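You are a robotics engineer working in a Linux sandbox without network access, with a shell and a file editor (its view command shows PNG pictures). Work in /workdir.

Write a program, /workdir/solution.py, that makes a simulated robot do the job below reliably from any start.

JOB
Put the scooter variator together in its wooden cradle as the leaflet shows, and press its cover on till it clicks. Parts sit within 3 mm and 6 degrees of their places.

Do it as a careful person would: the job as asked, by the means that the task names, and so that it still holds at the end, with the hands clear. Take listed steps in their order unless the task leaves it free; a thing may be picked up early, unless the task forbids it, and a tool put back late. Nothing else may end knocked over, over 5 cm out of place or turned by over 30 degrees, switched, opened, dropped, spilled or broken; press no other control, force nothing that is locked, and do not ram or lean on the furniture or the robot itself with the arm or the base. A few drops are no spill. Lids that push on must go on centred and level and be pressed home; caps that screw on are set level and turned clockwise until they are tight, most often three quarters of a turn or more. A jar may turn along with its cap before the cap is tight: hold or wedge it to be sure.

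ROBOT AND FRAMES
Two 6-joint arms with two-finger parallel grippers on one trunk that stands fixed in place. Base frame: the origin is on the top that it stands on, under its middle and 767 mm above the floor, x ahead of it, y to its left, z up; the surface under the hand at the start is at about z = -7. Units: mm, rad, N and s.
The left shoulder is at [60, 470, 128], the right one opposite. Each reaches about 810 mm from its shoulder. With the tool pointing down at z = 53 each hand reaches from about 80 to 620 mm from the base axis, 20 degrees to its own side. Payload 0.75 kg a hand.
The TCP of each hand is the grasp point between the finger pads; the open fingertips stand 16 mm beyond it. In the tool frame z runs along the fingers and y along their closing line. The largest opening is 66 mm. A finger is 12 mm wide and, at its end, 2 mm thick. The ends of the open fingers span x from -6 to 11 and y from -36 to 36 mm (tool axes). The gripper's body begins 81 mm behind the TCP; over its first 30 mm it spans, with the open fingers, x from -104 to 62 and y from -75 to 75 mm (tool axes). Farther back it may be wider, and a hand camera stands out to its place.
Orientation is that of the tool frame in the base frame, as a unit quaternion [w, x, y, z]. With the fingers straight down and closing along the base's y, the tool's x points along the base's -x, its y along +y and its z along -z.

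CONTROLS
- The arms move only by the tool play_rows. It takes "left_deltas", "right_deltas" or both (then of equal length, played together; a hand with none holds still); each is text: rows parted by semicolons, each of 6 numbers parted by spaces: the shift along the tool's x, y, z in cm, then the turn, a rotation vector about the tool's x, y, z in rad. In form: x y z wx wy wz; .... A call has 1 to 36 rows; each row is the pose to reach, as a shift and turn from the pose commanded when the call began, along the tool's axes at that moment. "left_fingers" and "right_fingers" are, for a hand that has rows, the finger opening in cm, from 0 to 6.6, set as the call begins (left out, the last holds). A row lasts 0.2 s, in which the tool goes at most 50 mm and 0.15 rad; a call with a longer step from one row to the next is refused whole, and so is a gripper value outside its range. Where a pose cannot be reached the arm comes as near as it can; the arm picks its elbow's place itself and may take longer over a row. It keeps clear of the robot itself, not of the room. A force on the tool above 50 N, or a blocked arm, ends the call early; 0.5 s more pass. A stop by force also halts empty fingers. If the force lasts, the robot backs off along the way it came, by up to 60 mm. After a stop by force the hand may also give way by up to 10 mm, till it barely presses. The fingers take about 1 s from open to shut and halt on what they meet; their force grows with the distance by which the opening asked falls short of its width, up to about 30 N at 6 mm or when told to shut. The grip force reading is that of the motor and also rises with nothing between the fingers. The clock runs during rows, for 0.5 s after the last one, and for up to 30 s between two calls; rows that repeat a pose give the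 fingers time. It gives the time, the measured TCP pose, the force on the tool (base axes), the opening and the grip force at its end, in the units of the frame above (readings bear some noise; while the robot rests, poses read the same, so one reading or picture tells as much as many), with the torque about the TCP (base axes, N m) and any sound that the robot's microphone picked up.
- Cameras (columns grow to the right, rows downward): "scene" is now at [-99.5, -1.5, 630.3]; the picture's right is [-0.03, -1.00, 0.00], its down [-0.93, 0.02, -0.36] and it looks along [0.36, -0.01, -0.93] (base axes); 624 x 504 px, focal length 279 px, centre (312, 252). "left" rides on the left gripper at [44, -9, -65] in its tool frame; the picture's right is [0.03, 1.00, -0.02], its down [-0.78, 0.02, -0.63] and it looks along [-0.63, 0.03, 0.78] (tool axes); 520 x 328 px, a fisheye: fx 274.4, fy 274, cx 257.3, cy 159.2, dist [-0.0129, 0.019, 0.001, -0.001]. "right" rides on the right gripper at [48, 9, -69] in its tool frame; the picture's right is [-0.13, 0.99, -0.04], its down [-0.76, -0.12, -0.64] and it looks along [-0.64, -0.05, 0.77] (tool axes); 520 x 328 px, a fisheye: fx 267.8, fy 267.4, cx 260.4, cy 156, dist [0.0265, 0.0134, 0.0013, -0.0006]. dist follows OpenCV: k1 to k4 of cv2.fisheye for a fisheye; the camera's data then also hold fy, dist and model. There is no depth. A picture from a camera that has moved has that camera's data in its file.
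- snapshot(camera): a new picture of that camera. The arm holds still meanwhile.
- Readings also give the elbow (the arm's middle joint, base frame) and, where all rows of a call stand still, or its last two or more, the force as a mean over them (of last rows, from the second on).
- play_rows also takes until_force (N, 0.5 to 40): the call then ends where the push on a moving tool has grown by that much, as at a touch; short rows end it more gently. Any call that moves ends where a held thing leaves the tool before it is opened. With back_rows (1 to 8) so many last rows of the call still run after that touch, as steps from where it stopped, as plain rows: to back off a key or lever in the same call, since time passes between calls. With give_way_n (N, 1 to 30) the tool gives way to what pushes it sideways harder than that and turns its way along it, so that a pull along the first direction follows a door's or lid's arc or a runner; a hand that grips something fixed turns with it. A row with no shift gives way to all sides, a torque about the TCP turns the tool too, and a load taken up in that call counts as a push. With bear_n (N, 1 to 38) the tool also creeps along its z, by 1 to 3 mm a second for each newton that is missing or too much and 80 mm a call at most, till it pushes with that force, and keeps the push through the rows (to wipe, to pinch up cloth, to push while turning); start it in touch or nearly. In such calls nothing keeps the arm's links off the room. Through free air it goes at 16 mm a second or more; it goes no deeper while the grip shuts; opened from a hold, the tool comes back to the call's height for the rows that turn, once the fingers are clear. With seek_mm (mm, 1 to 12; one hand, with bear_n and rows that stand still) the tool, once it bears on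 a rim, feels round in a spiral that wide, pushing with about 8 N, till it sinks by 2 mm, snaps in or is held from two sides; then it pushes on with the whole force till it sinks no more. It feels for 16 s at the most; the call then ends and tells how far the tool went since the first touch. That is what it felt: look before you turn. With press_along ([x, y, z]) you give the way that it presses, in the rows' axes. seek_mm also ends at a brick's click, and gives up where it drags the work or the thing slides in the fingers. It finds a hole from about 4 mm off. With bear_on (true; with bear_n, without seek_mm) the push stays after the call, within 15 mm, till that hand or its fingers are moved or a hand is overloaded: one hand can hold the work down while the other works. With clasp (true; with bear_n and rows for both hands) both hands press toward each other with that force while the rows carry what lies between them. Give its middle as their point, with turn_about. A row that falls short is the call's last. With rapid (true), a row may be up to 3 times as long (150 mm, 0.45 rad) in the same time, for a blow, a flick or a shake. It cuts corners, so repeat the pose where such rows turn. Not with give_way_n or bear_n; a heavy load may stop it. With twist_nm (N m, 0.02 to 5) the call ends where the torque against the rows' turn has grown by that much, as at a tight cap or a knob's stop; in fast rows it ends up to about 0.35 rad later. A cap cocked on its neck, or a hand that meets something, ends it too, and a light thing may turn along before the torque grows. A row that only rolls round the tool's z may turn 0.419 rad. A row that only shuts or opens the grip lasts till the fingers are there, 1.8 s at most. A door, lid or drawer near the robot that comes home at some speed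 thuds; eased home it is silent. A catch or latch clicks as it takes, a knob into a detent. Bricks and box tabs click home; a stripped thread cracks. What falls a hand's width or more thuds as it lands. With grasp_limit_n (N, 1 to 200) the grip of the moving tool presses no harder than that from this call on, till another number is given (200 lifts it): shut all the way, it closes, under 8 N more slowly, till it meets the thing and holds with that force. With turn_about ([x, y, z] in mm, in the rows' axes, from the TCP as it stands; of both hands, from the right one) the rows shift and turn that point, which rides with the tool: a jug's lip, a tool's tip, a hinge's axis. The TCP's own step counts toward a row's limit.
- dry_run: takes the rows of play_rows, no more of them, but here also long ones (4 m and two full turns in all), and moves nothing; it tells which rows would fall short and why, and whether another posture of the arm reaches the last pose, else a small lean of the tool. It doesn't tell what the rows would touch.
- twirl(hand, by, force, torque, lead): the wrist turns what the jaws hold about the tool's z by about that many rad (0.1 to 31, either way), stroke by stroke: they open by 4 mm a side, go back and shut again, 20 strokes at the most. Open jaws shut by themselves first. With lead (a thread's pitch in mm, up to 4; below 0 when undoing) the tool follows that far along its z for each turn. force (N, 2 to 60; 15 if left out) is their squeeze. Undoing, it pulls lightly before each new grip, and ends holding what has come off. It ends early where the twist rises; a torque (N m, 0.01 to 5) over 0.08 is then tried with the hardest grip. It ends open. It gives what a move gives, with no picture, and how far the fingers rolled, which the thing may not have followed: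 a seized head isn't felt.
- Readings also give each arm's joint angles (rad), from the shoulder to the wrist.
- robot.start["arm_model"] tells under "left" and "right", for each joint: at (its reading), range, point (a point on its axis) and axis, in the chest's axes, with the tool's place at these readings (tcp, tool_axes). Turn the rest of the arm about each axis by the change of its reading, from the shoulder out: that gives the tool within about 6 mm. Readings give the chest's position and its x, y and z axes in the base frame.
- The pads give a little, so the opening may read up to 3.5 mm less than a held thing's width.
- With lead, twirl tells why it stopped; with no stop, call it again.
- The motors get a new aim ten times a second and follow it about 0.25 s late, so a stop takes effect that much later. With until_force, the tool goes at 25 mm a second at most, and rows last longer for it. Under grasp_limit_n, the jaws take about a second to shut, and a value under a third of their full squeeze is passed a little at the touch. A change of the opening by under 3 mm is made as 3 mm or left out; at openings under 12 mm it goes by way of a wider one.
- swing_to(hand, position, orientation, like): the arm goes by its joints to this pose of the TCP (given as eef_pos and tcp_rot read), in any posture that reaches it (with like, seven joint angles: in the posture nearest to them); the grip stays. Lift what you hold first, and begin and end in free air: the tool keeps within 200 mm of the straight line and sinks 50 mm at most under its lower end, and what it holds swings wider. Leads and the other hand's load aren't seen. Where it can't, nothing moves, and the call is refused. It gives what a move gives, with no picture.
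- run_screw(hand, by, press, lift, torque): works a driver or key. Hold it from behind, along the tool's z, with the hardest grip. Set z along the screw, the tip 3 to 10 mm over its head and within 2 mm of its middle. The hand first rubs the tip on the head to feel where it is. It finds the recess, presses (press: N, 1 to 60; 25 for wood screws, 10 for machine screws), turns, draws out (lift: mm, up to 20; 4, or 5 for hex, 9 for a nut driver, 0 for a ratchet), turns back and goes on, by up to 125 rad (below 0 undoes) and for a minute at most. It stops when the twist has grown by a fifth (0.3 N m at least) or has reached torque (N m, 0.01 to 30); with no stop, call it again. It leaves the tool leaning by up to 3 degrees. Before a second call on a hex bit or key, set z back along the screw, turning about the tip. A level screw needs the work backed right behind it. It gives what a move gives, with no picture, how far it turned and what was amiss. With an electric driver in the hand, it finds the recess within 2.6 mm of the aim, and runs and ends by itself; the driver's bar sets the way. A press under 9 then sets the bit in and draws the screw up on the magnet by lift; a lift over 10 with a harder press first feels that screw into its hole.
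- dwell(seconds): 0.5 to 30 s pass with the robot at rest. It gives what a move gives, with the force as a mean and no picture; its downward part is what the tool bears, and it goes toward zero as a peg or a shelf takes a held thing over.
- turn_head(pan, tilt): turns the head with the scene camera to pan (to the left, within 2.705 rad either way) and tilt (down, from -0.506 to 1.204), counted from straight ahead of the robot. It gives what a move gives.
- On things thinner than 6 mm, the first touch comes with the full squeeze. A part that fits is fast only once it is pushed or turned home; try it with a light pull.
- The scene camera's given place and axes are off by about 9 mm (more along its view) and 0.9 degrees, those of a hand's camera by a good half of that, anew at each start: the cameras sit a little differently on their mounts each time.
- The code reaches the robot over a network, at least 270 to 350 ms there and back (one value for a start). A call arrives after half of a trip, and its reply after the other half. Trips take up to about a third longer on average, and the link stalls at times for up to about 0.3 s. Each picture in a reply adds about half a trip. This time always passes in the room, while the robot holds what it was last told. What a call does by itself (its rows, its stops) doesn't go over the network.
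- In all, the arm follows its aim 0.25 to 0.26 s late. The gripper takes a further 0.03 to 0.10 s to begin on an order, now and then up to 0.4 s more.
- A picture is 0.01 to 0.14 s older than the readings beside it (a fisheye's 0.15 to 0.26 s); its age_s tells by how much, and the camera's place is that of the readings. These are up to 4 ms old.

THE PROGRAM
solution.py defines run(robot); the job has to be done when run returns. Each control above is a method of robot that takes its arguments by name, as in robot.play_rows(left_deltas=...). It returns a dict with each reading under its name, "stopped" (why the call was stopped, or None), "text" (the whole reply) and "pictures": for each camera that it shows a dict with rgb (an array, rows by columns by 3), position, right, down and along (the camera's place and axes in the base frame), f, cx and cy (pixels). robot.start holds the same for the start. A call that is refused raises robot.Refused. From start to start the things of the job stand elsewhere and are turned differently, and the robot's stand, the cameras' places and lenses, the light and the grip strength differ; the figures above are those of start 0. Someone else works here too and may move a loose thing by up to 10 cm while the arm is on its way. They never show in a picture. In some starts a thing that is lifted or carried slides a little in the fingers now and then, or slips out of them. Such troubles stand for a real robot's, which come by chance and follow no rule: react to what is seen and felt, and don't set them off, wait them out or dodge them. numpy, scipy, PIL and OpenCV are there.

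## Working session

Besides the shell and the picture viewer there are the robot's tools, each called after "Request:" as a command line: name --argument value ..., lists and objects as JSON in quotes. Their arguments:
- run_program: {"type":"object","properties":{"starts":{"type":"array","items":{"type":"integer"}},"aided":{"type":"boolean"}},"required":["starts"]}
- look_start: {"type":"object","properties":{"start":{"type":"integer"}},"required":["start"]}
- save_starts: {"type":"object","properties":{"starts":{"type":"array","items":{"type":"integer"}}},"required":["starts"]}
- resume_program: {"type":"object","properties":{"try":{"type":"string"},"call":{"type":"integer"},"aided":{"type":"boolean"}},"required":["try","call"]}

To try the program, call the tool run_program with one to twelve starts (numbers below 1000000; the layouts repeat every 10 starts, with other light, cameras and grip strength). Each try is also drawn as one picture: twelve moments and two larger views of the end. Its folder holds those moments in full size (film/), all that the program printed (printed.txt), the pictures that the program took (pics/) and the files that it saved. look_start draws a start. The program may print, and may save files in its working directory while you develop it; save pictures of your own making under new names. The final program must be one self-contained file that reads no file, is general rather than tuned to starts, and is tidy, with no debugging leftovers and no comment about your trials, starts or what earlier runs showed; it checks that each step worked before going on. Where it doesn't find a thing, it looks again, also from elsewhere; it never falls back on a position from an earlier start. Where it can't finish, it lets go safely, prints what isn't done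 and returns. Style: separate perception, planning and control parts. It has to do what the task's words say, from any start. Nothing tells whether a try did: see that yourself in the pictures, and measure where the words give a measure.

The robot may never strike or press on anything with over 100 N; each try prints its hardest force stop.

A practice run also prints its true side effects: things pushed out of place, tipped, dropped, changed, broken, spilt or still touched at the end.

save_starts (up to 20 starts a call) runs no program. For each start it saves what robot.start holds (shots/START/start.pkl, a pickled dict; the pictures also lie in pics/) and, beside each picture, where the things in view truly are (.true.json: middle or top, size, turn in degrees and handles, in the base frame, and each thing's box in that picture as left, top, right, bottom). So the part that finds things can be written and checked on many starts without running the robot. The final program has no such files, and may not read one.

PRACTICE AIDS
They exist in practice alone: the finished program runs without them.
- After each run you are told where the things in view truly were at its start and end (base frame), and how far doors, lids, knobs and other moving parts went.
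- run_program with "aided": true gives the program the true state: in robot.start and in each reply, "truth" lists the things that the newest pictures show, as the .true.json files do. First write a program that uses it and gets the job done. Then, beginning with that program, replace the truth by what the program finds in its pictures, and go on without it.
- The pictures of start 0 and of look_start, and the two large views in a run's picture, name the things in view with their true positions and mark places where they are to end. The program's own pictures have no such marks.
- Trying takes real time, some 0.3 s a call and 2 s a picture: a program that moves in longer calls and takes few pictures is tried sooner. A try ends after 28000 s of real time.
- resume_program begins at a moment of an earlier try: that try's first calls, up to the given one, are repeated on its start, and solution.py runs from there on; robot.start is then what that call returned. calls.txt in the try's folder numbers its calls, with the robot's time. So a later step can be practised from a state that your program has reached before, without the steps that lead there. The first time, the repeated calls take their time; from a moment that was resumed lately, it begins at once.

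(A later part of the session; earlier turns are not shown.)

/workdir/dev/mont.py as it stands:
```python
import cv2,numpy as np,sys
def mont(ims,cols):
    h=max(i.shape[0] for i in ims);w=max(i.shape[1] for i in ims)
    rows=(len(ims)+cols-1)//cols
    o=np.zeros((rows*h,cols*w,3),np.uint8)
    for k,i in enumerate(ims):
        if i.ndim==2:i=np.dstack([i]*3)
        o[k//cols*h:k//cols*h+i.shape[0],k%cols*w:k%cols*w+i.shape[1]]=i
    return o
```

```bash
cd /workdir && head -24 runs/004_start0/printed.txt | grep -v snap; python3 -c "
import sys,pickle;sys.path.insert(0,'dev')
from mont import *
L=pickle.load(open('runs/004_start0/log.pkl','rb'))
for i in range(1,24):
    for l in L[i][2]['text'].split('\n'):
        if 'reach' in l or 'stop' in l: print(i,l)
ims=[L[i][2]['pictures'][L[i][1]['camera']]['rgb'][::-1,::-1,::-1] for i in [3,5,7,9,11,13]]
ims=[cv2.resize(i[60:,110:410],None,fx=2,fy=2,interpolation=cv2.INTER_CUBIC) for i in ims]
cv2.imwrite('view/m0.png',mont(ims,3))
ims=[L[i][2]['pictures'][L[i][1]['camera']]['rgb'][::-1,::-1,::-1] for i in [35,37,39,41,43,47,49,51,53,19,55,57]]
ims=[cv2.resize(i[130:290,160:360],None,fx=2.5,fy=2.5,interpolation=cv2.INTER_CUBIC) for i in ims]
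cv2.imwrite('view/m1.png',mont(ims,3))
"
```

```text
left t 1.7 cmd [250. 400. 220.] err [ 2.  -1.1  0.2] rot [-0.2 -0.   0.1] F [3.1, -2.2, 3.3] w 65.9 None 1.1s []
right t 3.1 cmd [298.8  22.2 128.7] err [ 25.9 -53.4  53.7] rot [  3.8 -16.1 -16.2] F [-4.3, -5.5, -0.6] w 65.9 None 0.8s []
right t 5.0 cmd [303.1  24.6  88.7] err [ 34.2 -53.2  54.8] rot [  3.9 -15.9 -15.4] F [-3.3, -4.5, -0.4] w 65.9 None 0.9s []
right t 7.5 cmd [282.3  12.6  77.4] err [ 35.8 -46.8  40.2] rot [  3.1 -15.2 -15.2] F [5.7, 11.6, 1.0] w 65.9 None 1.3s []
right t 10.6 cmd [302.    1.2  77.4] err [ 32.7 -50.8  44.5] rot [  3.2 -15.6 -15.7] F [4.2, 8.8, -1.6] w 65.9 None 1.5s []
right t 13.0 cmd [283.8  -7.5  64.3] err [ 37.2 -46.1  41.8] rot [  3.1 -15.6 -15.6] F [4.8, 7.8, -1.5] w 65.9 None 1.1s []
right t 16.1 cmd [265.6  24.   64.3] err [ 45.2 -44.2  47. ] rot [  4.  -16.  -15.5] F [-2.9, -9.7, -1.6] w 65.9 None 1.5s []
right t 18.4 cmd [279.2  24.   77.4] err [ 40.1 -48.3  35.9] rot [  2.4 -15.6 -15.3] F [0.9, 0.9, -4.8] w 65.9 None 1.1s []
right t 21.6 cmd [145.7  24.3  91.6] err [ 44.1 -11.5  11.3] rot [  3.5 -16.  -15.5] F [-0.6, -3.3, -2.0] w 65.9 None 1.5s []
right t 23.7 cmd [165.   57.7  33.2] err [ 69.6 -19.3  25.9] rot [  3.2 -16.  -15.6] F [-3.1, -9.8, 1.1] w 65.9 None 0.9s []
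right t 26.2 cmd [175.   47.1  19. ] err [ 70.4 -17.5  18.3] rot [  2.9 -15.8 -15.6] F [2.6, 9.6, -1.7] w 65.9 None 2.1s []
right t 29.1 cmd [193.5  59.5  23.6] err [ 68.4 -24.2  33.8] rot [  3.9 -15.9 -15.6] F [-3.4, -9.1, -0.4] w 65.9 None 2.1s []
right t 33.1 cmd [200. -50. 150.] err [  9.9 -23.6   9.7] rot [  3.  -16.3 -15. ] F [0.3, 3.7, -2.7] w 65.9 None 2.1s []
2 right hand out of reach, approached as far as the arm can: row 3 (row 3: joint 5 at its end (1 is at the shoulder); short by 6.0 mm and 0.035 rad)
```

View /workdir/view/m0.png

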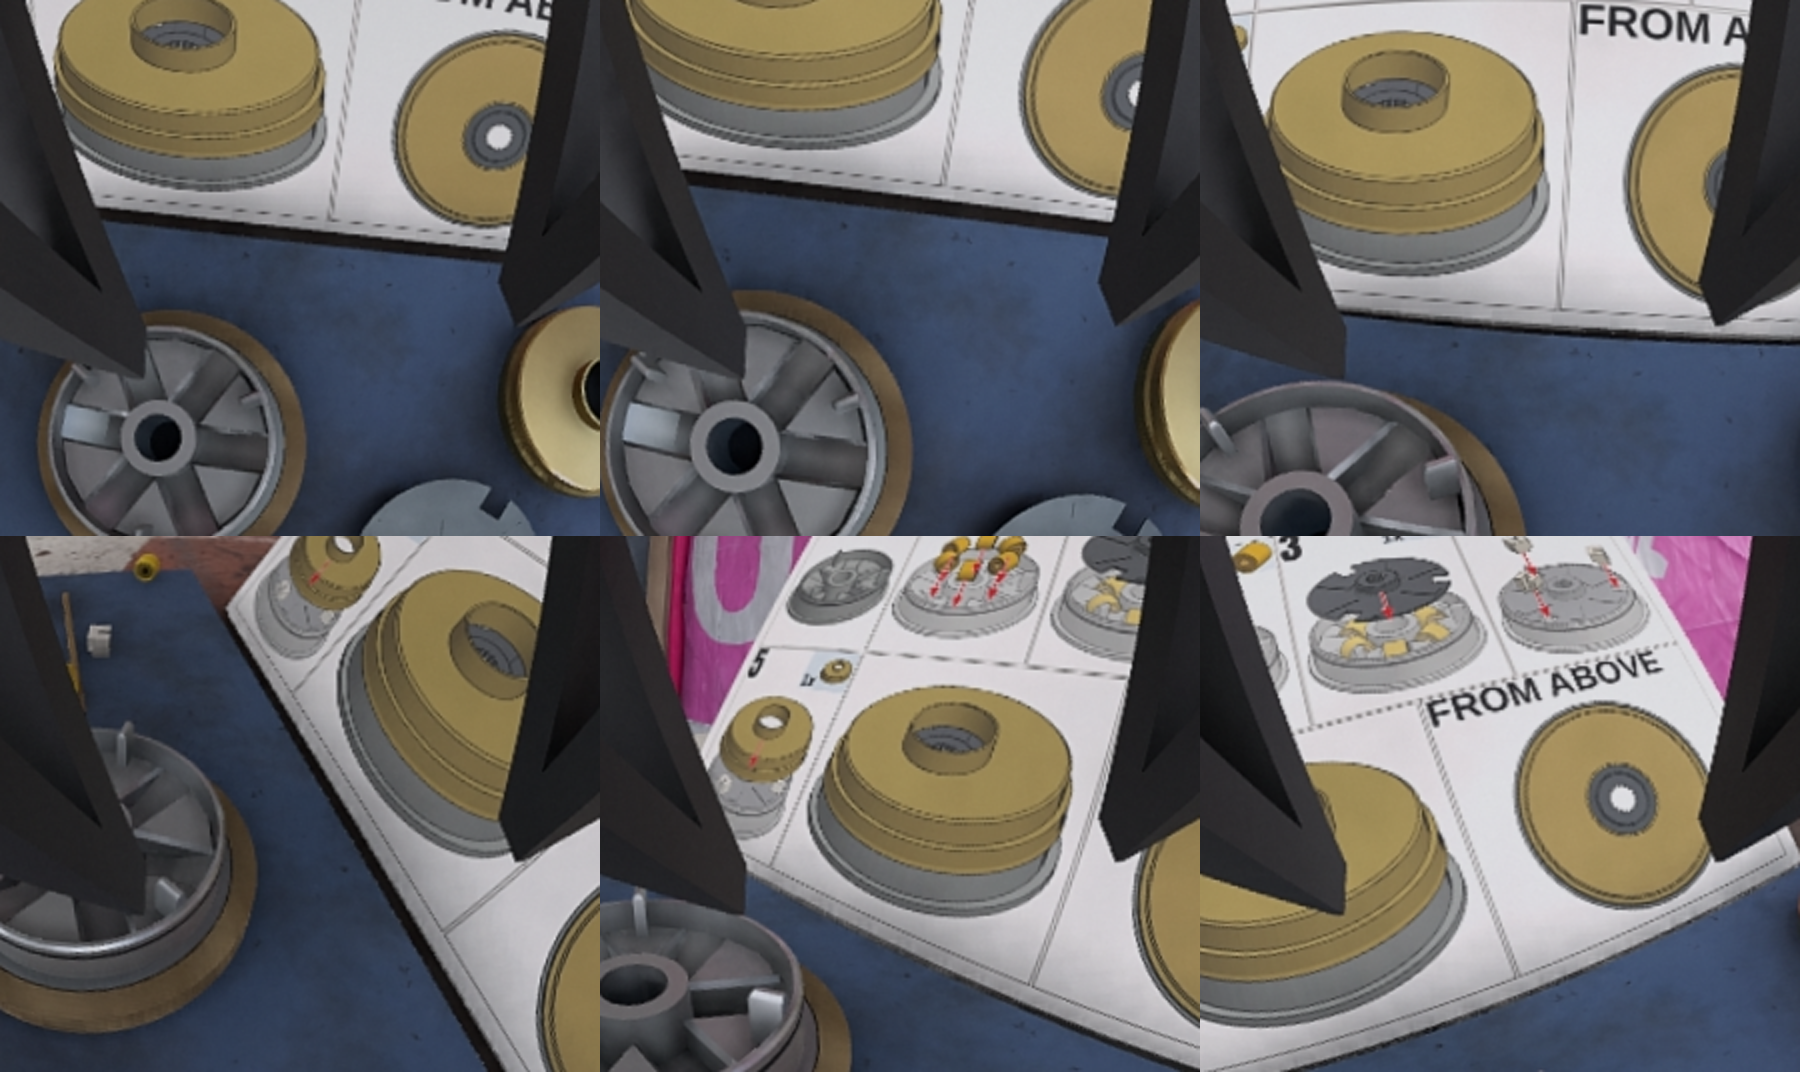

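View /workdir/view/m1.png

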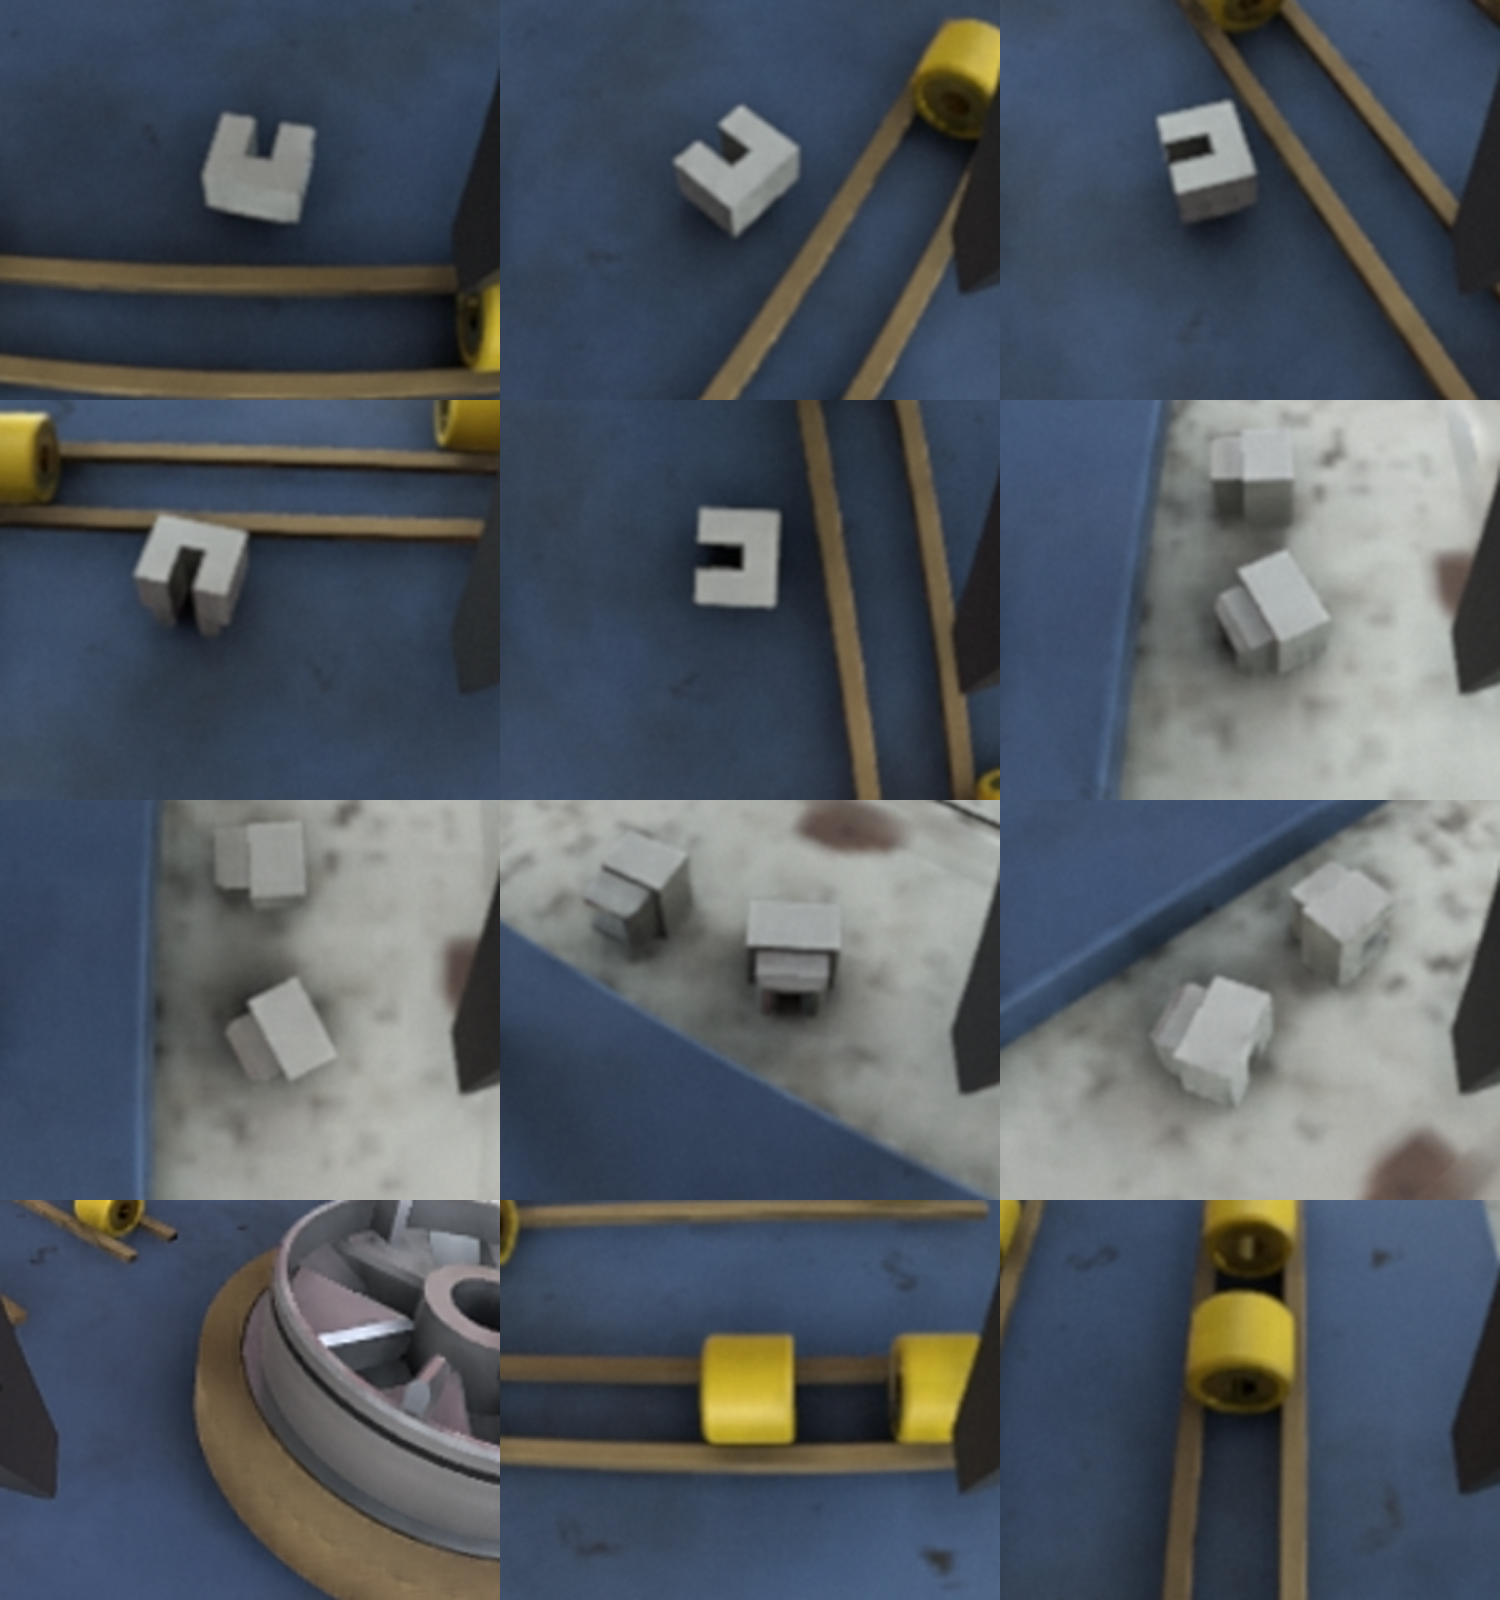

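```bash
cd /workdir && cat > dev/kin0.py <<'E'
import numpy as np
from scipy.spatial.transform import Rotation as Rot
def rv(v): return Rot.from_rotvec(v).as_matrix()
def poe(m,q):
    R=np.eye(3);t=np.zeros(3)
    for a,p,ax,qq in zip(m['at'],m['point'],m['axis'],q):
        ax=np.array(ax);n=np.linalg.norm(ax)
        if n==0: continue
        Rj=rv(ax/n*(qq-a));p=np.array(p)
        t=t+R@(p-Rj@p);R=R@Rj
    return R,t
E
python3 -c "
import sys,pickle;sys.path.insert(0,'dev')
from kin0 import *
np.set_printoptions(precision=4,suppress=True,linewidth=150)
for s in (0,3):
  d=pickle.load(open(f'shots/{s}/start.pkl','rb'))
  for h in ('left','right'):
    m=d['arm_model'][h]
    print(h)
    for j in range(7):
        q=list(m['at']);q[:j]=[0]*j
        R,t=poe(m,q);print(j,R@m['point'][j]+t,R@m['axis'][j])
    R,t=poe(m,[0]*7);print(R@m['tcp']+t,(R@np.array(m['tool_axes']).T).T.ravel())
for s in range(20):
  d=pickle.load(open(f'shots/{s}/start.pkl','rb'))
  for h in ('left','right'):
    p=d['pictures'][h];q=d[h+'_tcp_rot'];R=Rot.from_quat(q[1:]+q[:1]).as_matrix()
    print(s,h,(R.T@(p['position']-d[h+'_eef_pos'])).round(1),(R.T@p['along']).round(2),(R.T@p['right']).round(2),p['f'],p['cx'],p['cy'],p['dist'])
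"
```

```text
left
0 [ 60. 470. -48.] [ 0.  0. -1.]
1 [ 60. 470.   0.] [0.0001 1.     0.    ]
2 [ 60. 470.   0.] [0. 0. 0.]
3 [119.5419 469.9707 300.0566] [0.0001 1.     0.    ]
4 [119.5447 469.9971 500.0729] [ 0.0001 -0.0001 -1.    ]
5 [119.5418 469.98   600.0415] [ 0.  1. -0.]
6 [119.5068 469.9764 704.7554] [ 0.     -0.0001 -1.    ]
[119.4091 470.0589 799.768 ] [ 1.     -0.0008  0.0007  0.0009  1.     -0.     -0.0008  0.0001  1.    ]
right
0 [  60. -470.  -48.] [0. 0. 1.]
1 [  60. -470.    0.] [-0.  1.  0.]
2 [  60. -470.    0.] [0. 0. 0.]
3 [ 119.569  -469.965   299.9955] [-0.  1. -0.]
4 [ 119.5077 -470.0038  499.9715] [ 0.0001 -0.      1.    ]
5 [ 119.5342 -469.994   599.9891] [-0.0001  1.      0.0001]
6 [ 119.5158 -470.0506  704.7068] [-0.     -0.0001  1.    ]
[ 119.483 -470.012  799.722] [ 1.      0.0009  0.0008 -0.0008  1.      0.0001 -0.0008 -0.0001  1.    ]
left
0 [ 60. 470. -48.] [ 0.  0. -1.]
1 [ 60. 470.   0.] [0. 1. 0.]
2 [ 60. 470.   0.] [0. 0. 0.]
3 [119.5427 469.9843 299.9954] [0. 1. 0.]
4 [119.4862 469.9522 500.0076] [-0.0001 -0.     -1.    ]
5 [119.5633 469.9919 600.0419] [0.0001 1.     0.    ]
6 [119.6492 470.047  704.7558] [-0.0001  0.     -1.    ]
[119.578  470.0235 799.7662] [ 1.     -0.001   0.0007  0.0011  1.     -0.     -0.0007  0.      1.    ]
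right
0 [  60. -470.  -48.] [0. 0. 1.]
1 [  60. -470.    0.] [-0.  1.  0.]
2 [  60. -470.    0.] [0. 0. 0.]
3 [ 119.5228 -469.9572  300.0314] [-0.  1. -0.]
4 [ 119.4871 -470.0242  500.0258] [ 0.     -0.0001  1.    ]
5 [ 119.5234 -469.9904  600.0299] [-0.0001  1.      0.0001]
6 [ 119.5206 -469.9782  704.7469] [-0.0001 -0.      1.    ]
[ 119.4206 -470.0274  799.7621] [ 1.      0.0008  0.0008 -0.0009  1.      0.0001 -0.0009 -0.      1.    ]
0 left [ 44.   -8.6 -66.2] [-0.63  0.03  0.78] [ 0.03  1.   -0.02] 274.4 257.3 159.2 [-0.0129  0.019   0.001  -0.001 ]
0 right [ 48.5   8.9 -68.7] [-0.64 -0.05  0.77] [-0.13  0.99 -0.04] 267.8 260.4 156.0 [ 0.0265  0.0134  0.0013 -0.0006]
1 left [ 46.2  -3.4 -69.3] [-0.6   0.07  0.8 ] [0.14 0.99 0.02] 283.3 254.8 156.0 [-0.0207  0.0127  0.0006 -0.0032]
1 right [ 46.4  -1.1 -66.3] [-0.57 -0.1   0.82] [-0.04  0.99  0.09] 284.0 275.6 173.8 [-0.0025  0.005  -0.0017 -0.002 ]
2 left [ 44.3  -3.7 -64.8] [-0.59  0.1   0.8 ] [ 0.1   0.99 -0.05] 259.5 255.9 166.0 [ 0.003   0.0112  0.0003 -0.0007]
2 right [ 46.9   4.7 -65.1] [-0.53 -0.02  0.85] [-0.04  1.    0.  ] 267.5 255.5 166.7 [ 0.0114  0.0064  0.0004 -0.0016]
3 left [ 49.6  -3.6 -65.2] [-0.52 -0.01  0.85] [-0.02  1.   -0.  ] 277.9 263.7 161.6 [ 0.0271  0.0187 -0.0016 -0.0007]
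3 right [ 52.7   3.9 -69.5] [-0.54 -0.    0.84] [-0.08  1.   -0.05] 285.0 262.9 165.8 [ 0.0054  0.0133 -0.0024 -0.001 ]
4 left [ 51.7  -9.4 -64.1] [-0.62  0.03  0.78] [0.12 0.99 0.05] 264.1 251.3 163.2 [ 0.0326  0.0219 -0.0022 -0.0017]
4 right [ 48.5  -1.2 -64.8] [-0.52 -0.09  0.85] [-0.14  0.99  0.02] 266.3 254.2 170.2 [-0.0175  0.0142  0.004  -0.0001]
5 left [ 55.    2.5 -70.1] [-0.6   0.01  0.8 ] [0.12 0.99 0.08] 270.3 253.9 170.0 [-0.0052  0.0109  0.0036 -0.0019]
5 right [ 51.8  -1.7 -64.2] [-0.59 -0.    0.81] [0.   1.   0.01] 272.9 269.0 161.9 [ 0.0246  0.0039 -0.0012 -0.0015]
6 left [ 49.2  -4.1 -69. ] [-0.55  0.08  0.83] [ 0.11  0.99 -0.02] 296.4 260.1 173.8 [-0.038   0.0095 -0.0006 -0.0012]
6 right [ 46.9   5.1 -68. ] [-0.51 -0.08  0.86] [-0.08  1.    0.05] 267.3 265.4 168.0 [ 0.0372  0.0284  0.0016 -0.0016]
7 left [ 45.9   3.9 -67.5] [-0.58  0.02  0.81] [-0.03  1.   -0.05] 257.3 265.0 171.8 [ 0.0257  0.0068 -0.0036 -0.001 ]
7 right [ 47.5   1.2 -69. ] [-0.64  0.02  0.77] [-0.09  0.99 -0.09] 272.4 264.5 163.1 [ 0.0463  0.007   0.004  -0.0017]
8 left [ 45.7  -5.  -64.9] [-0.52 -0.02  0.86] [0.05 1.   0.05] 269.1 257.8 155.2 [-0.0209  0.0081  0.0004 -0.0013]
8 right [ 50.6  -1.8 -64.1] [-0.55 -0.08  0.83] [-0.04  1.    0.07] 287.6 260.8 165.3 [-0.0306 -0.0042  0.0007 -0.0019]
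9 left [ 48.8  -2.9 -66. ] [-0.54 -0.02  0.84] [-0.03  1.    0.01] 286.3 264.7 158.2 [ 0.0006  0.0125  0.0023 -0.0019]
9 right [ 55.5   3.4 -67.6] [-0.57 -0.09  0.82] [-0.08  1.    0.05] 264.5 264.2 164.1 [ 0.0218  0.0113  0.0018 -0.0007]
10 left [ 53.4  -8.4 -65.8] [-0.51  0.09  0.86] [ 0.11  0.99 -0.04] 276.5 263.6 159.1 [ 0.0233  0.0099  0.002  -0.0014]
10 right [ 47.2   8.9 -66.6] [-0.59 -0.01  0.81] [0.04 1.   0.04] 252.3 272.6 161.1 [ 0.0302  0.0088  0.0012 -0.0016]
11 left [ 44.7  -2.8 -65.1] [-0.6   0.03  0.8 ] [0.14 0.99 0.07] 273.7 254.3 162.5 [ 0.0163 -0.0016 -0.0005 -0.001 ]
11 right [ 55.2   3.9 -68.1] [-0.63 -0.08  0.77] [-0.04  1.    0.07] 262.1 254.7 163.9 [ 0.0054  0.0173 -0.0018 -0.0019]
12 left [ 47.5  -1.  -70.6] [-0.62  0.11  0.78] [ 0.11  0.99 -0.05] 277.4 263.6 165.3 [ 0.0415  0.012   0.0006 -0.0008]
12 right [ 50.8  -2.4 -64. ] [-0.62 -0.08  0.78] [-0.13  0.99 -0.01] 268.7 259.5 163.2 [ 0.0134 -0.0003  0.0015 -0.0011]
13 left [ 48.1  -2.4 -70.8] [-0.58 -0.01  0.82] [-0.02  1.    0.  ] 282.1 261.5 162.3 [ 0.0213  0.0114  0.0001 -0.0019]
13 right [ 49.5   6.5 -67.8] [-0.62 -0.03  0.79] [0.   1.   0.04] 275.4 262.6 165.3 [-0.0106  0.0207  0.0004 -0.001 ]
14 left [ 54.1  -6.2 -69. ] [-0.57  0.01  0.82] [-0.02  1.   -0.03] 270.9 249.7 166.8 [ 0.0244  0.0165  0.0042 -0.0013]
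14 right [ 53.2   5.5 -66.9] [-0.6   0.02  0.8 ] [-0.02  1.   -0.04] 263.9 244.4 161.6 [ 0.0103  0.0093  0.0025 -0.0026]
15 left [ 47.4  -3.3 -67.3] [-0.57  0.01  0.82] [-0.01  1.   -0.02] 283.6 264.0 164.1 [ 0.0065  0.0214  0.0008 -0.0028]
15 right [ 51.8   5.8 -69.8] [-0.61 -0.03  0.79] [-0.01  1.    0.03] 279.6 267.9 167.2 [ 0.0366  0.0066  0.0002 -0.0017]
16 left [ 46.9  -3.6 -69.2] [-0.57  0.07  0.82] [0.15 0.99 0.02] 284.5 255.9 167.3 [ 0.0066  0.0178 -0.0021 -0.0012]
16 right [ 49.   -0.7 -64.7] [-0.52 -0.07  0.85] [0.   1.   0.09] 289.9 261.9 154.2 [-0.0198  0.0208 -0.0015 -0.001 ]
17 left [ 47.5  -2.6 -68.2] [-0.52  0.03  0.85] [ 0.01  1.   -0.02] 261.3 258.9 171.1 [ 0.0242 -0.0041 -0.0009 -0.0014]
17 right [ 54.6  -0.9 -67.1] [-0.64  0.02  0.77] [-0.07  0.99 -0.08] 286.1 264.6 162.0 [ 0.0112  0.0005  0.0015 -0.0014]
18 left [ 42.3  -9.  -64.7] [-0.64 -0.02  0.77] [0.01 1.   0.03] 278.7 259.0 161.6 [ 0.0088 -0.0038  0.0019 -0.0015]
18 right [ 56.    0.9 -69.9] [-0.51 -0.01  0.86] [-0.    1.    0.01] 293.6 275.6 162.4 [-0.016  -0.0012 -0.0036 -0.0011]
19 left [ 50.4  -5.1 -69.7] [-0.55  0.    0.83] [0.09 0.99 0.05] 274.6 270.3 167.1 [-0.0006 -0.0002 -0.0008 -0.0018]
19 right [ 52.4   6.8 -67. ] [-0.52 -0.03  0.85] [-0.12  0.99 -0.04] 255.7 262.4 161.2 [ 0.0326  0.0134  0.0003 -0.001 ]
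```

```bash
cd /workdir && cat > dev/base1.py <<'E'
import numpy as np, pickle, time
from scipy.spatial.transform import Rotation as Rot
np.set_printoptions(precision=2,suppress=True,linewidth=170)
def rv(v): return Rot.from_rotvec(v).as_matrix()
def logR(R): return Rot.from_matrix(R).as_rotvec()
def Rz(a): c,s=np.cos(a),np.sin(a); return np.array([[c,-s,0],[s,c,0],[0,0,1.]])
def Ry(a): c,s=np.cos(a),np.sin(a); return np.array([[c,0,s],[0,1.,0],[-s,0,c]])
def Rx(a): c,s=np.cos(a),np.sin(a); return np.array([[1.,0,0],[0,c,-s],[0,s,c]])
def quat2R(q): return Rot.from_quat([q[1],q[2],q[3],q[0]]).as_matrix()
def down(yaw=0,pitch=0,roll=0):
    return Rz(np.radians(yaw))@np.diag([-1.,1,-1])@Ry(np.radians(pitch))@Rx(np.radians(roll))
SH={'left':np.array([60,470,128.]),'right':np.array([60,-470,128.])}
SG={'left':np.array([-1,1,1,-1,1,-1.]),'right':np.ones(6)}
LO=np.array([-3.05,-1.81,0.035,-3.05,-1.83,-3.05]);HI=np.array([3.05,1.22,3.1,3.05,2.199,3.05])
def fk(h,a):
    R=Rz(a[0])@Ry(a[1]);p=SH[h]+R@[59.55,0,300];R=R@Ry(a[2]);p=p+R@[0,0,300]
    R=R@Rz(a[3])@Ry(a[4])@Rz(a[5]);return p+R@[0,0,199.75],R
def ik(h,p,R):
    w=p-R[:,2]*199.75-SH[h];a0=np.arctan2(w[1],w[0]);r=np.hypot(w[0],w[1]);d=np.hypot(r,w[2])
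    L1=np.hypot(59.55,300);b=np.arctan2(59.55,300);c=(d*d-L1*L1-9e4)/(600*L1)
    if abs(c)>1: return None
    e=np.arccos(c);a2=e+b;a1=np.arctan2(r,w[2])-np.arctan2(300*np.sin(e),L1+300*np.cos(e))-b
    M=(Rz(a0)@Ry(a1+a2)).T@R
    a=np.array([a0,a1,a2,np.arctan2(M[1,2],M[0,2]),np.arccos(M[2,2]),np.arctan2(M[2,1],-M[2,0])])
    return a if np.all(a>LO+.03) and np.all(a<HI-.03) else None
def joints(h,r): return np.delete(np.array(r[h+'_joint angles']),2)*SG[h]
class X:
    def __init__(s,robot):
        s.r=robot; s.last=robot.start; s.log=[('start',{},robot.start,None)]
        s.cmd={h:s.meas(h) for h in('left','right')}
    def call(s,name,**k):
        t=time.time(); r=getattr(s.r,name)(**k); s.log.append((name,k,r,dict(s.cmd))); s.dt=time.time()-t
        if 'left_eef_pos' in r: s.last=r
        return r
    def meas(s,h): return np.array(s.last[h+'_eef_pos'],float),quat2R(s.last[h+'_tcp_rot'])
    def rows(s,h,poses,f=None,**k):
        for i in range(0,len(poses),36):
            p0,R0=s.cmd[h];ch=poses[i:i+36]
            k[h+'_deltas']='; '.join(' '.join('%.5f'%v for v in np.r_[R0.T@(p-p0)/10,logR(R0.T@R)]) for p,R in ch)
            if f is not None: k[h+'_fingers']=f/10
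            s.cmd[h]=ch[-1]; r=s.call('play_rows',**k)
            if 'out of reach' in r['text'] or r['stopped']: print('!!',r['stopped'],[l for l in r['text'].split('\n') if 'reach' in l])
        return r
    def move(s,h,p,R=None,f=None,step=30,hold=0,**k):
        p0,R0=s.cmd[h]; R=R0 if R is None else R; p=np.array(p,float)
        a0,a1=ik(h,p0,R0),ik(h,p,R)
        if a1 is None: print('unreachable',p); return None
        n=int(max(1,np.ceil(np.linalg.norm(p-p0)/step)))
        while True:
            Rs=[fk(h,a0+(a1-a0)*i/n)[1] for i in range(n+1)]
            if max(np.linalg.norm(logR(Rs[i].T@Rs[i+1])) for i in range(n))<0.145: break
            n+=1
        poses=[(p0+(p-p0)*i/n,Rs[i]) for i in range(1,n+1)]
        if any(ik(h,*q) is None for q in poses): print('path unreachable',p); return None
        return s.rows(h,poses+poses[-1:]*hold,f,**k)
    def snap(s,c): return s.call('snapshot',camera=c)
    def save(s): pickle.dump(s.log,open('log.pkl','wb'))
E
cat dev/base1.py - > solution.py <<'E'
def run(robot):
    x=X(robot)
    T={t['name']:t for t in robot.start['truth']}
    P=np.array(T['variator pulley']['centre']); rng=np.random.default_rng(1)
    try:
        x.move('left',[280,400,200],down()); x.move('right',[280,-400,200],down())
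        x.call('turn_head',pan=0.1,tilt=1.15); x.snap('scene')
        for h,sg in (('left',1),('right',-1)):
            def look(target,dist,yaw,pitch,roll=0):
                R=down(yaw,pitch,roll); cam=np.array([48,0,-67.]); al=np.array([-0.5,0.0,0.866])
                p=np.array(target)-R@(cam+al*dist)
                if x.move(h,p,R,hold=1): x.snap(h)
            top=P+[0,0,12]
            for dist,yaw,pitch in [(200,-50,0),(170,-50,15),(145,-50,28),(140,-50,0),(140,0,0),(140,40,0),(140,90,0),(140,-100,0),(140,-140,0),(140,-180,0),(140,-220,0),(140,-100,25),(165,-90,-25),(165,-40,-25),(165,0,-25),(140,0,25)]:
                look(top,dist,yaw*sg,pitch)
            for k in range(22):
                tgt=P+[rng.uniform(-110,10),sg*rng.uniform(20,260),-15]
                look(tgt,rng.uniform(175,230),sg*rng.uniform(-150,40),rng.uniform(-10,25),rng.uniform(-10,10))
            look(top,145,-50*sg,0)
            p,R=x.cmd[h]
            for ax in range(3):
                for d in (15,-15):
                    e=np.eye(3)[ax]*d*(0.6 if ax==2 else 1)
                    x.move(h,p+e); x.move(h,p,hold=1); x.snap(h)
            for ax in range(3):
                for d in (.1,-.1):
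                    x.move(h,p,R@rv(np.eye(3)[ax]*d)); x.move(h,p,R,hold=1); x.snap(h)
            x.move(h,[150,sg*230,90],down(-120*sg,10))
            for f in (66,50,35,24,14,0,66):
                x.move(h,x.cmd[h][0],f=f,hold=4); x.snap(h)
            p,R=x.cmd[h]
            for ax in (0,2):
                for d in (1,2,3,4,5,6,5,4,3,2,1,0,-1,-2,-3,-4,0):
                    x.move(h,p+np.eye(3)[ax]*d)
            x.call('dwell',seconds=1);x.call('dwell',seconds=3)
            x.move(h,[280,400*sg,200],down())
    finally: x.save()
E
```

```text
(no output)
```

Request:
run_program --starts '[0,3,4]' --aided true

```text
start 0: the program ran to its end; ended at 430 s after 326 calls; force stops 0; side effects: none; picture: runs/005_start0/film.png
truly, at the start (base frame, mm): yellow roller middle [248.0, 234.0, 13.0], turned 179.0 degrees; yellow roller middle [248.0, 169.0, 13.0], turned 179.0 degrees; yellow roller middle [247.0, 139.0, 13.0], turned 179.0 degrees; yellow roller middle [288.0, 228.0, 13.0], turned 176.0 degrees; yellow roller middle [377.0, 274.0, 13.0], turned 153.0 degrees; yellow roller middle [304.0, 138.0, 13.0], turned -1.0 degrees; ramp plate middle [251.0, -104.0, 20.0], turned 58.0 degrees; slide piece middle [175.0, 60.0, 0.0], turned -87.0 degrees; slide piece middle [329.0, 175.0, 11.0], turned -12.0 degrees; slide piece middle [172.0, 89.0, -1.0], turned 28.0 degrees; variator cover middle [334.0, -180.0, 19.0], turned -83.0 degrees; variator pulley middle [302.0, 24.0, 25.0], turned -91.0 degrees; variator leaflet middle [523.0, 10.0, 131.0], turned -91.0 degrees; blue parts board middle [302.0, 24.0, 5.0], turned -91.0 degrees; rag middle [268.0, -411.0, 11.0], its own corners [[264.0, -400.0, 3.0], [294.0, -427.0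, -7.0], [428.0, -399.0, -6.0], [206.0, -329.0, -1.0]], 45% lying open
truly, at the end (base frame, mm): yellow roller middle [248.0, 234.0, 13.0], turned 179.0 degrees; yellow roller middle [248.0, 169.0, 13.0], turned 179.0 degrees; yellow roller middle [247.0, 139.0, 13.0], turned 179.0 degrees; yellow roller middle [288.0, 228.0, 13.0], turned 176.0 degrees; yellow roller middle [377.0, 274.0, 13.0], turned 153.0 degrees; yellow roller middle [304.0, 138.0, 13.0], turned -1.0 degrees; ramp plate middle [251.0, -104.0, 20.0], turned 58.0 degrees; slide piece middle [175.0, 60.0, 0.0], turned -87.0 degrees; slide piece middle [329.0, 175.0, 11.0], turned -12.0 degrees; slide piece middle [172.0, 89.0, -1.0], turned 28.0 degrees; variator cover middle [334.0, -180.0, 19.0], turned -83.0 degrees; rag middle [268.0, -411.0, 11.0], its own corners [[264.0, -400.0, 3.0], [294.0, -427.0, -7.0], [428.0, -399.0, -6.0], [206.0, -329.0, -1.0]], 45% lying open; variator pulley middle [302.0, 24.0, 25.0], turned -91.0 degrees; blue parts board middle [302.0, 24.0, 5.0], turned -91.0 degrees
unreachable [305.77  19.51 100.22]
unreachable [292.37  12.53 124.06]
unreachable [305.77  28.49 100.22]
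unreachable [301.48  26.94  95.46]
unreachable [304.98  24.    95.46]

start 3: the program ran to its end; ended at 451 s after 326 calls; force stops 0; side effects: none; picture: runs/005_start3/film.png
truly, at the start (base frame, mm): yellow roller middle [188.0, 245.0, 19.0], turned -160.0 degrees; yellow roller middle [197.0, 193.0, 19.0], turned 176.0 degrees; yellow roller middle [238.0, 145.0, 19.0], turned -2.0 degrees; yellow roller middle [272.0, 247.0, 19.0], turned -180.0 degrees; yellow roller middle [275.0, 197.0, 19.0], turned 0.0 degrees; yellow roller middle [298.0, 148.0, 19.0], turned -163.0 degrees; ramp plate middle [242.0, -90.0, 26.0], turned 9.0 degrees; slide piece middle [116.0, 294.0, 5.0], turned 59.0 degrees; slide piece middle [194.0, 316.0, 5.0], turned -167.0 degrees; slide piece middle [400.0, 335.0, 4.0], turned -82.0 degrees; variator cover middle [365.0, -163.0, 25.0], turned 93.0 degrees; variator pulley middle [287.0, 28.0, 32.0], turned -86.0 degrees; blue parts board middle [287.0, 28.0, 11.0], turned -86.0 degrees; variator leaflet middle [507.0, 33.0, 132.0], turned -86.0 degrees; rag middle [288.0, -408.0, 16.0], its own corners [[283.0, -397.0, 7.0], [316.0, -422.0, -2.0], [447.0, -383.0, -1.0], [220.0, -332.0, 3.0]], 45% lying open
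truly, at the end (base frame, mm): yellow roller middle [188.0, 245.0, 19.0], turned -160.0 degrees; yellow roller middle [197.0, 193.0, 19.0], turned 176.0 degrees; yellow roller middle [238.0, 145.0, 19.0], turned -2.0 degrees; yellow roller middle [272.0, 247.0, 19.0], turned -180.0 degrees; yellow roller middle [275.0, 197.0, 19.0], turned 0.0 degrees; yellow roller middle [298.0, 148.0, 19.0], turned -163.0 degrees; ramp plate middle [242.0, -90.0, 26.0], turned 9.0 degrees; slide piece middle [116.0, 294.0, 5.0], turned 59.0 degrees; slide piece middle [194.0, 316.0, 5.0], turned -167.0 degrees; slide piece middle [400.0, 335.0, 4.0], turned -82.0 degrees; variator cover middle [365.0, -163.0, 25.0], turned 93.0 degrees; rag middle [288.0, -408.0, 16.0], its own corners [[283.0, -397.0, 7.0], [316.0, -422.0, -2.0], [447.0, -383.0, -1.0], [220.0, -332.0, 3.0]], 45% lying open; variator pulley middle [287.0, 28.0, 32.0], turned -86.0 degrees; blue parts board middle [287.0, 28.0, 11.0], turned -86.0 degrees; variator leaflet middle [507.0, 33.0, 132.0], turned -86.0 degrees
unreachable [290.77  23.51 107.22]
unreachable [277.37  16.53 131.06]
unreachable [290.77  32.49 107.22]
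unreachable [286.48  30.94 102.46]
unreachable [289.98  28.   102.46]

start 4: the program ran to its end; ended at 450 s after 332 calls; force stops 0; side effects: none; picture: runs/005_start4/film.png
truly, at the start (base frame, mm): yellow roller middle [227.0, 199.0, 12.0], turned 96.0 degrees; yellow roller middle [190.0, 187.0, 12.0], turned -168.0 degrees; yellow roller middle [174.0, 144.0, 12.0], turned -174.0 degrees; yellow roller middle [223.0, 237.0, 12.0], turned 7.0 degrees; yellow roller middle [323.0, 178.0, 12.0], turned -124.0 degrees; yellow roller middle [232.0, 150.0, 12.0], turned -171.0 degrees; ramp plate middle [208.0, -80.0, 19.0], turned 60.0 degrees; slide piece middle [75.0, 215.0, -1.0], turned 83.0 degrees; slide piece middle [164.0, 241.0, 11.0], turned 97.0 degrees; slide piece middle [130.0, 182.0, 11.0], turned 174.0 degrees; variator cover middle [325.0, -142.0, 18.0], turned -65.0 degrees; variator pulley middle [245.0, 34.0, 25.0], turned -84.0 degrees; blue parts board middle [245.0, 34.0, 4.0], turned -84.0 degrees; variator leaflet middle [477.0, 38.0, 122.0], turned -84.0 degrees
truly, at the end (base frame, mm): yellow roller middle [227.0, 199.0, 12.0], turned 96.0 degrees; yellow roller middle [190.0, 187.0, 12.0], turned -168.0 degrees; yellow roller middle [174.0, 144.0, 12.0], turned -174.0 degrees; yellow roller middle [223.0, 237.0, 12.0], turned 7.0 degrees; yellow roller middle [323.0, 178.0, 12.0], turned -124.0 degrees; yellow roller middle [232.0, 150.0, 12.0], turned -171.0 degrees; ramp plate middle [208.0, -80.0, 19.0], turned 60.0 degrees; slide piece middle [75.0, 215.0, -1.0], turned 83.0 degrees; slide piece middle [164.0, 241.0, 11.0], turned 97.0 degrees; slide piece middle [130.0, 182.0, 11.0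], turned 174.0 degrees; variator cover middle [325.0, -142.0, 18.0], turned -65.0 degrees; rag middle [265.0, -401.0, 10.0], its own corners [[259.0, -391.0, 1.0], [292.0, -414.0, -8.0], [422.0, -370.0, -7.0], [193.0, -328.0, -3.0]], 45% lying open; drive plate middle [607.0, -275.0, 9.0], turned -50.0 degrees; variator pulley middle [245.0, 34.0, 25.0], turned -84.0 degrees; blue parts board middle [245.0, 34.0, 4.0], turned -84.0 degrees; variator leaflet middle [477.0, 38.0, 122.0], turned -84.0 degrees
unreachable [248.77  38.49 100.22]
unreachable [244.48  36.94  95.46]
```

```bash
cd /workdir; ls runs; cat runs/00[567]*/printed.txt
```

```text
002_start5
003_start0
004_start0
005_start0
005_start3
005_start4
unreachable [305.77  19.51 100.22]
unreachable [292.37  12.53 124.06]
unreachable [305.77  28.49 100.22]
unreachable [301.48  26.94  95.46]
unreachable [304.98  24.    95.46]
unreachable [290.77  23.51 107.22]
unreachable [277.37  16.53 131.06]
unreachable [290.77  32.49 107.22]
unreachable [286.48  30.94 102.46]
unreachable [289.98  28.   102.46]
unreachable [248.77  38.49 100.22]
unreachable [244.48  36.94  95.46]
```

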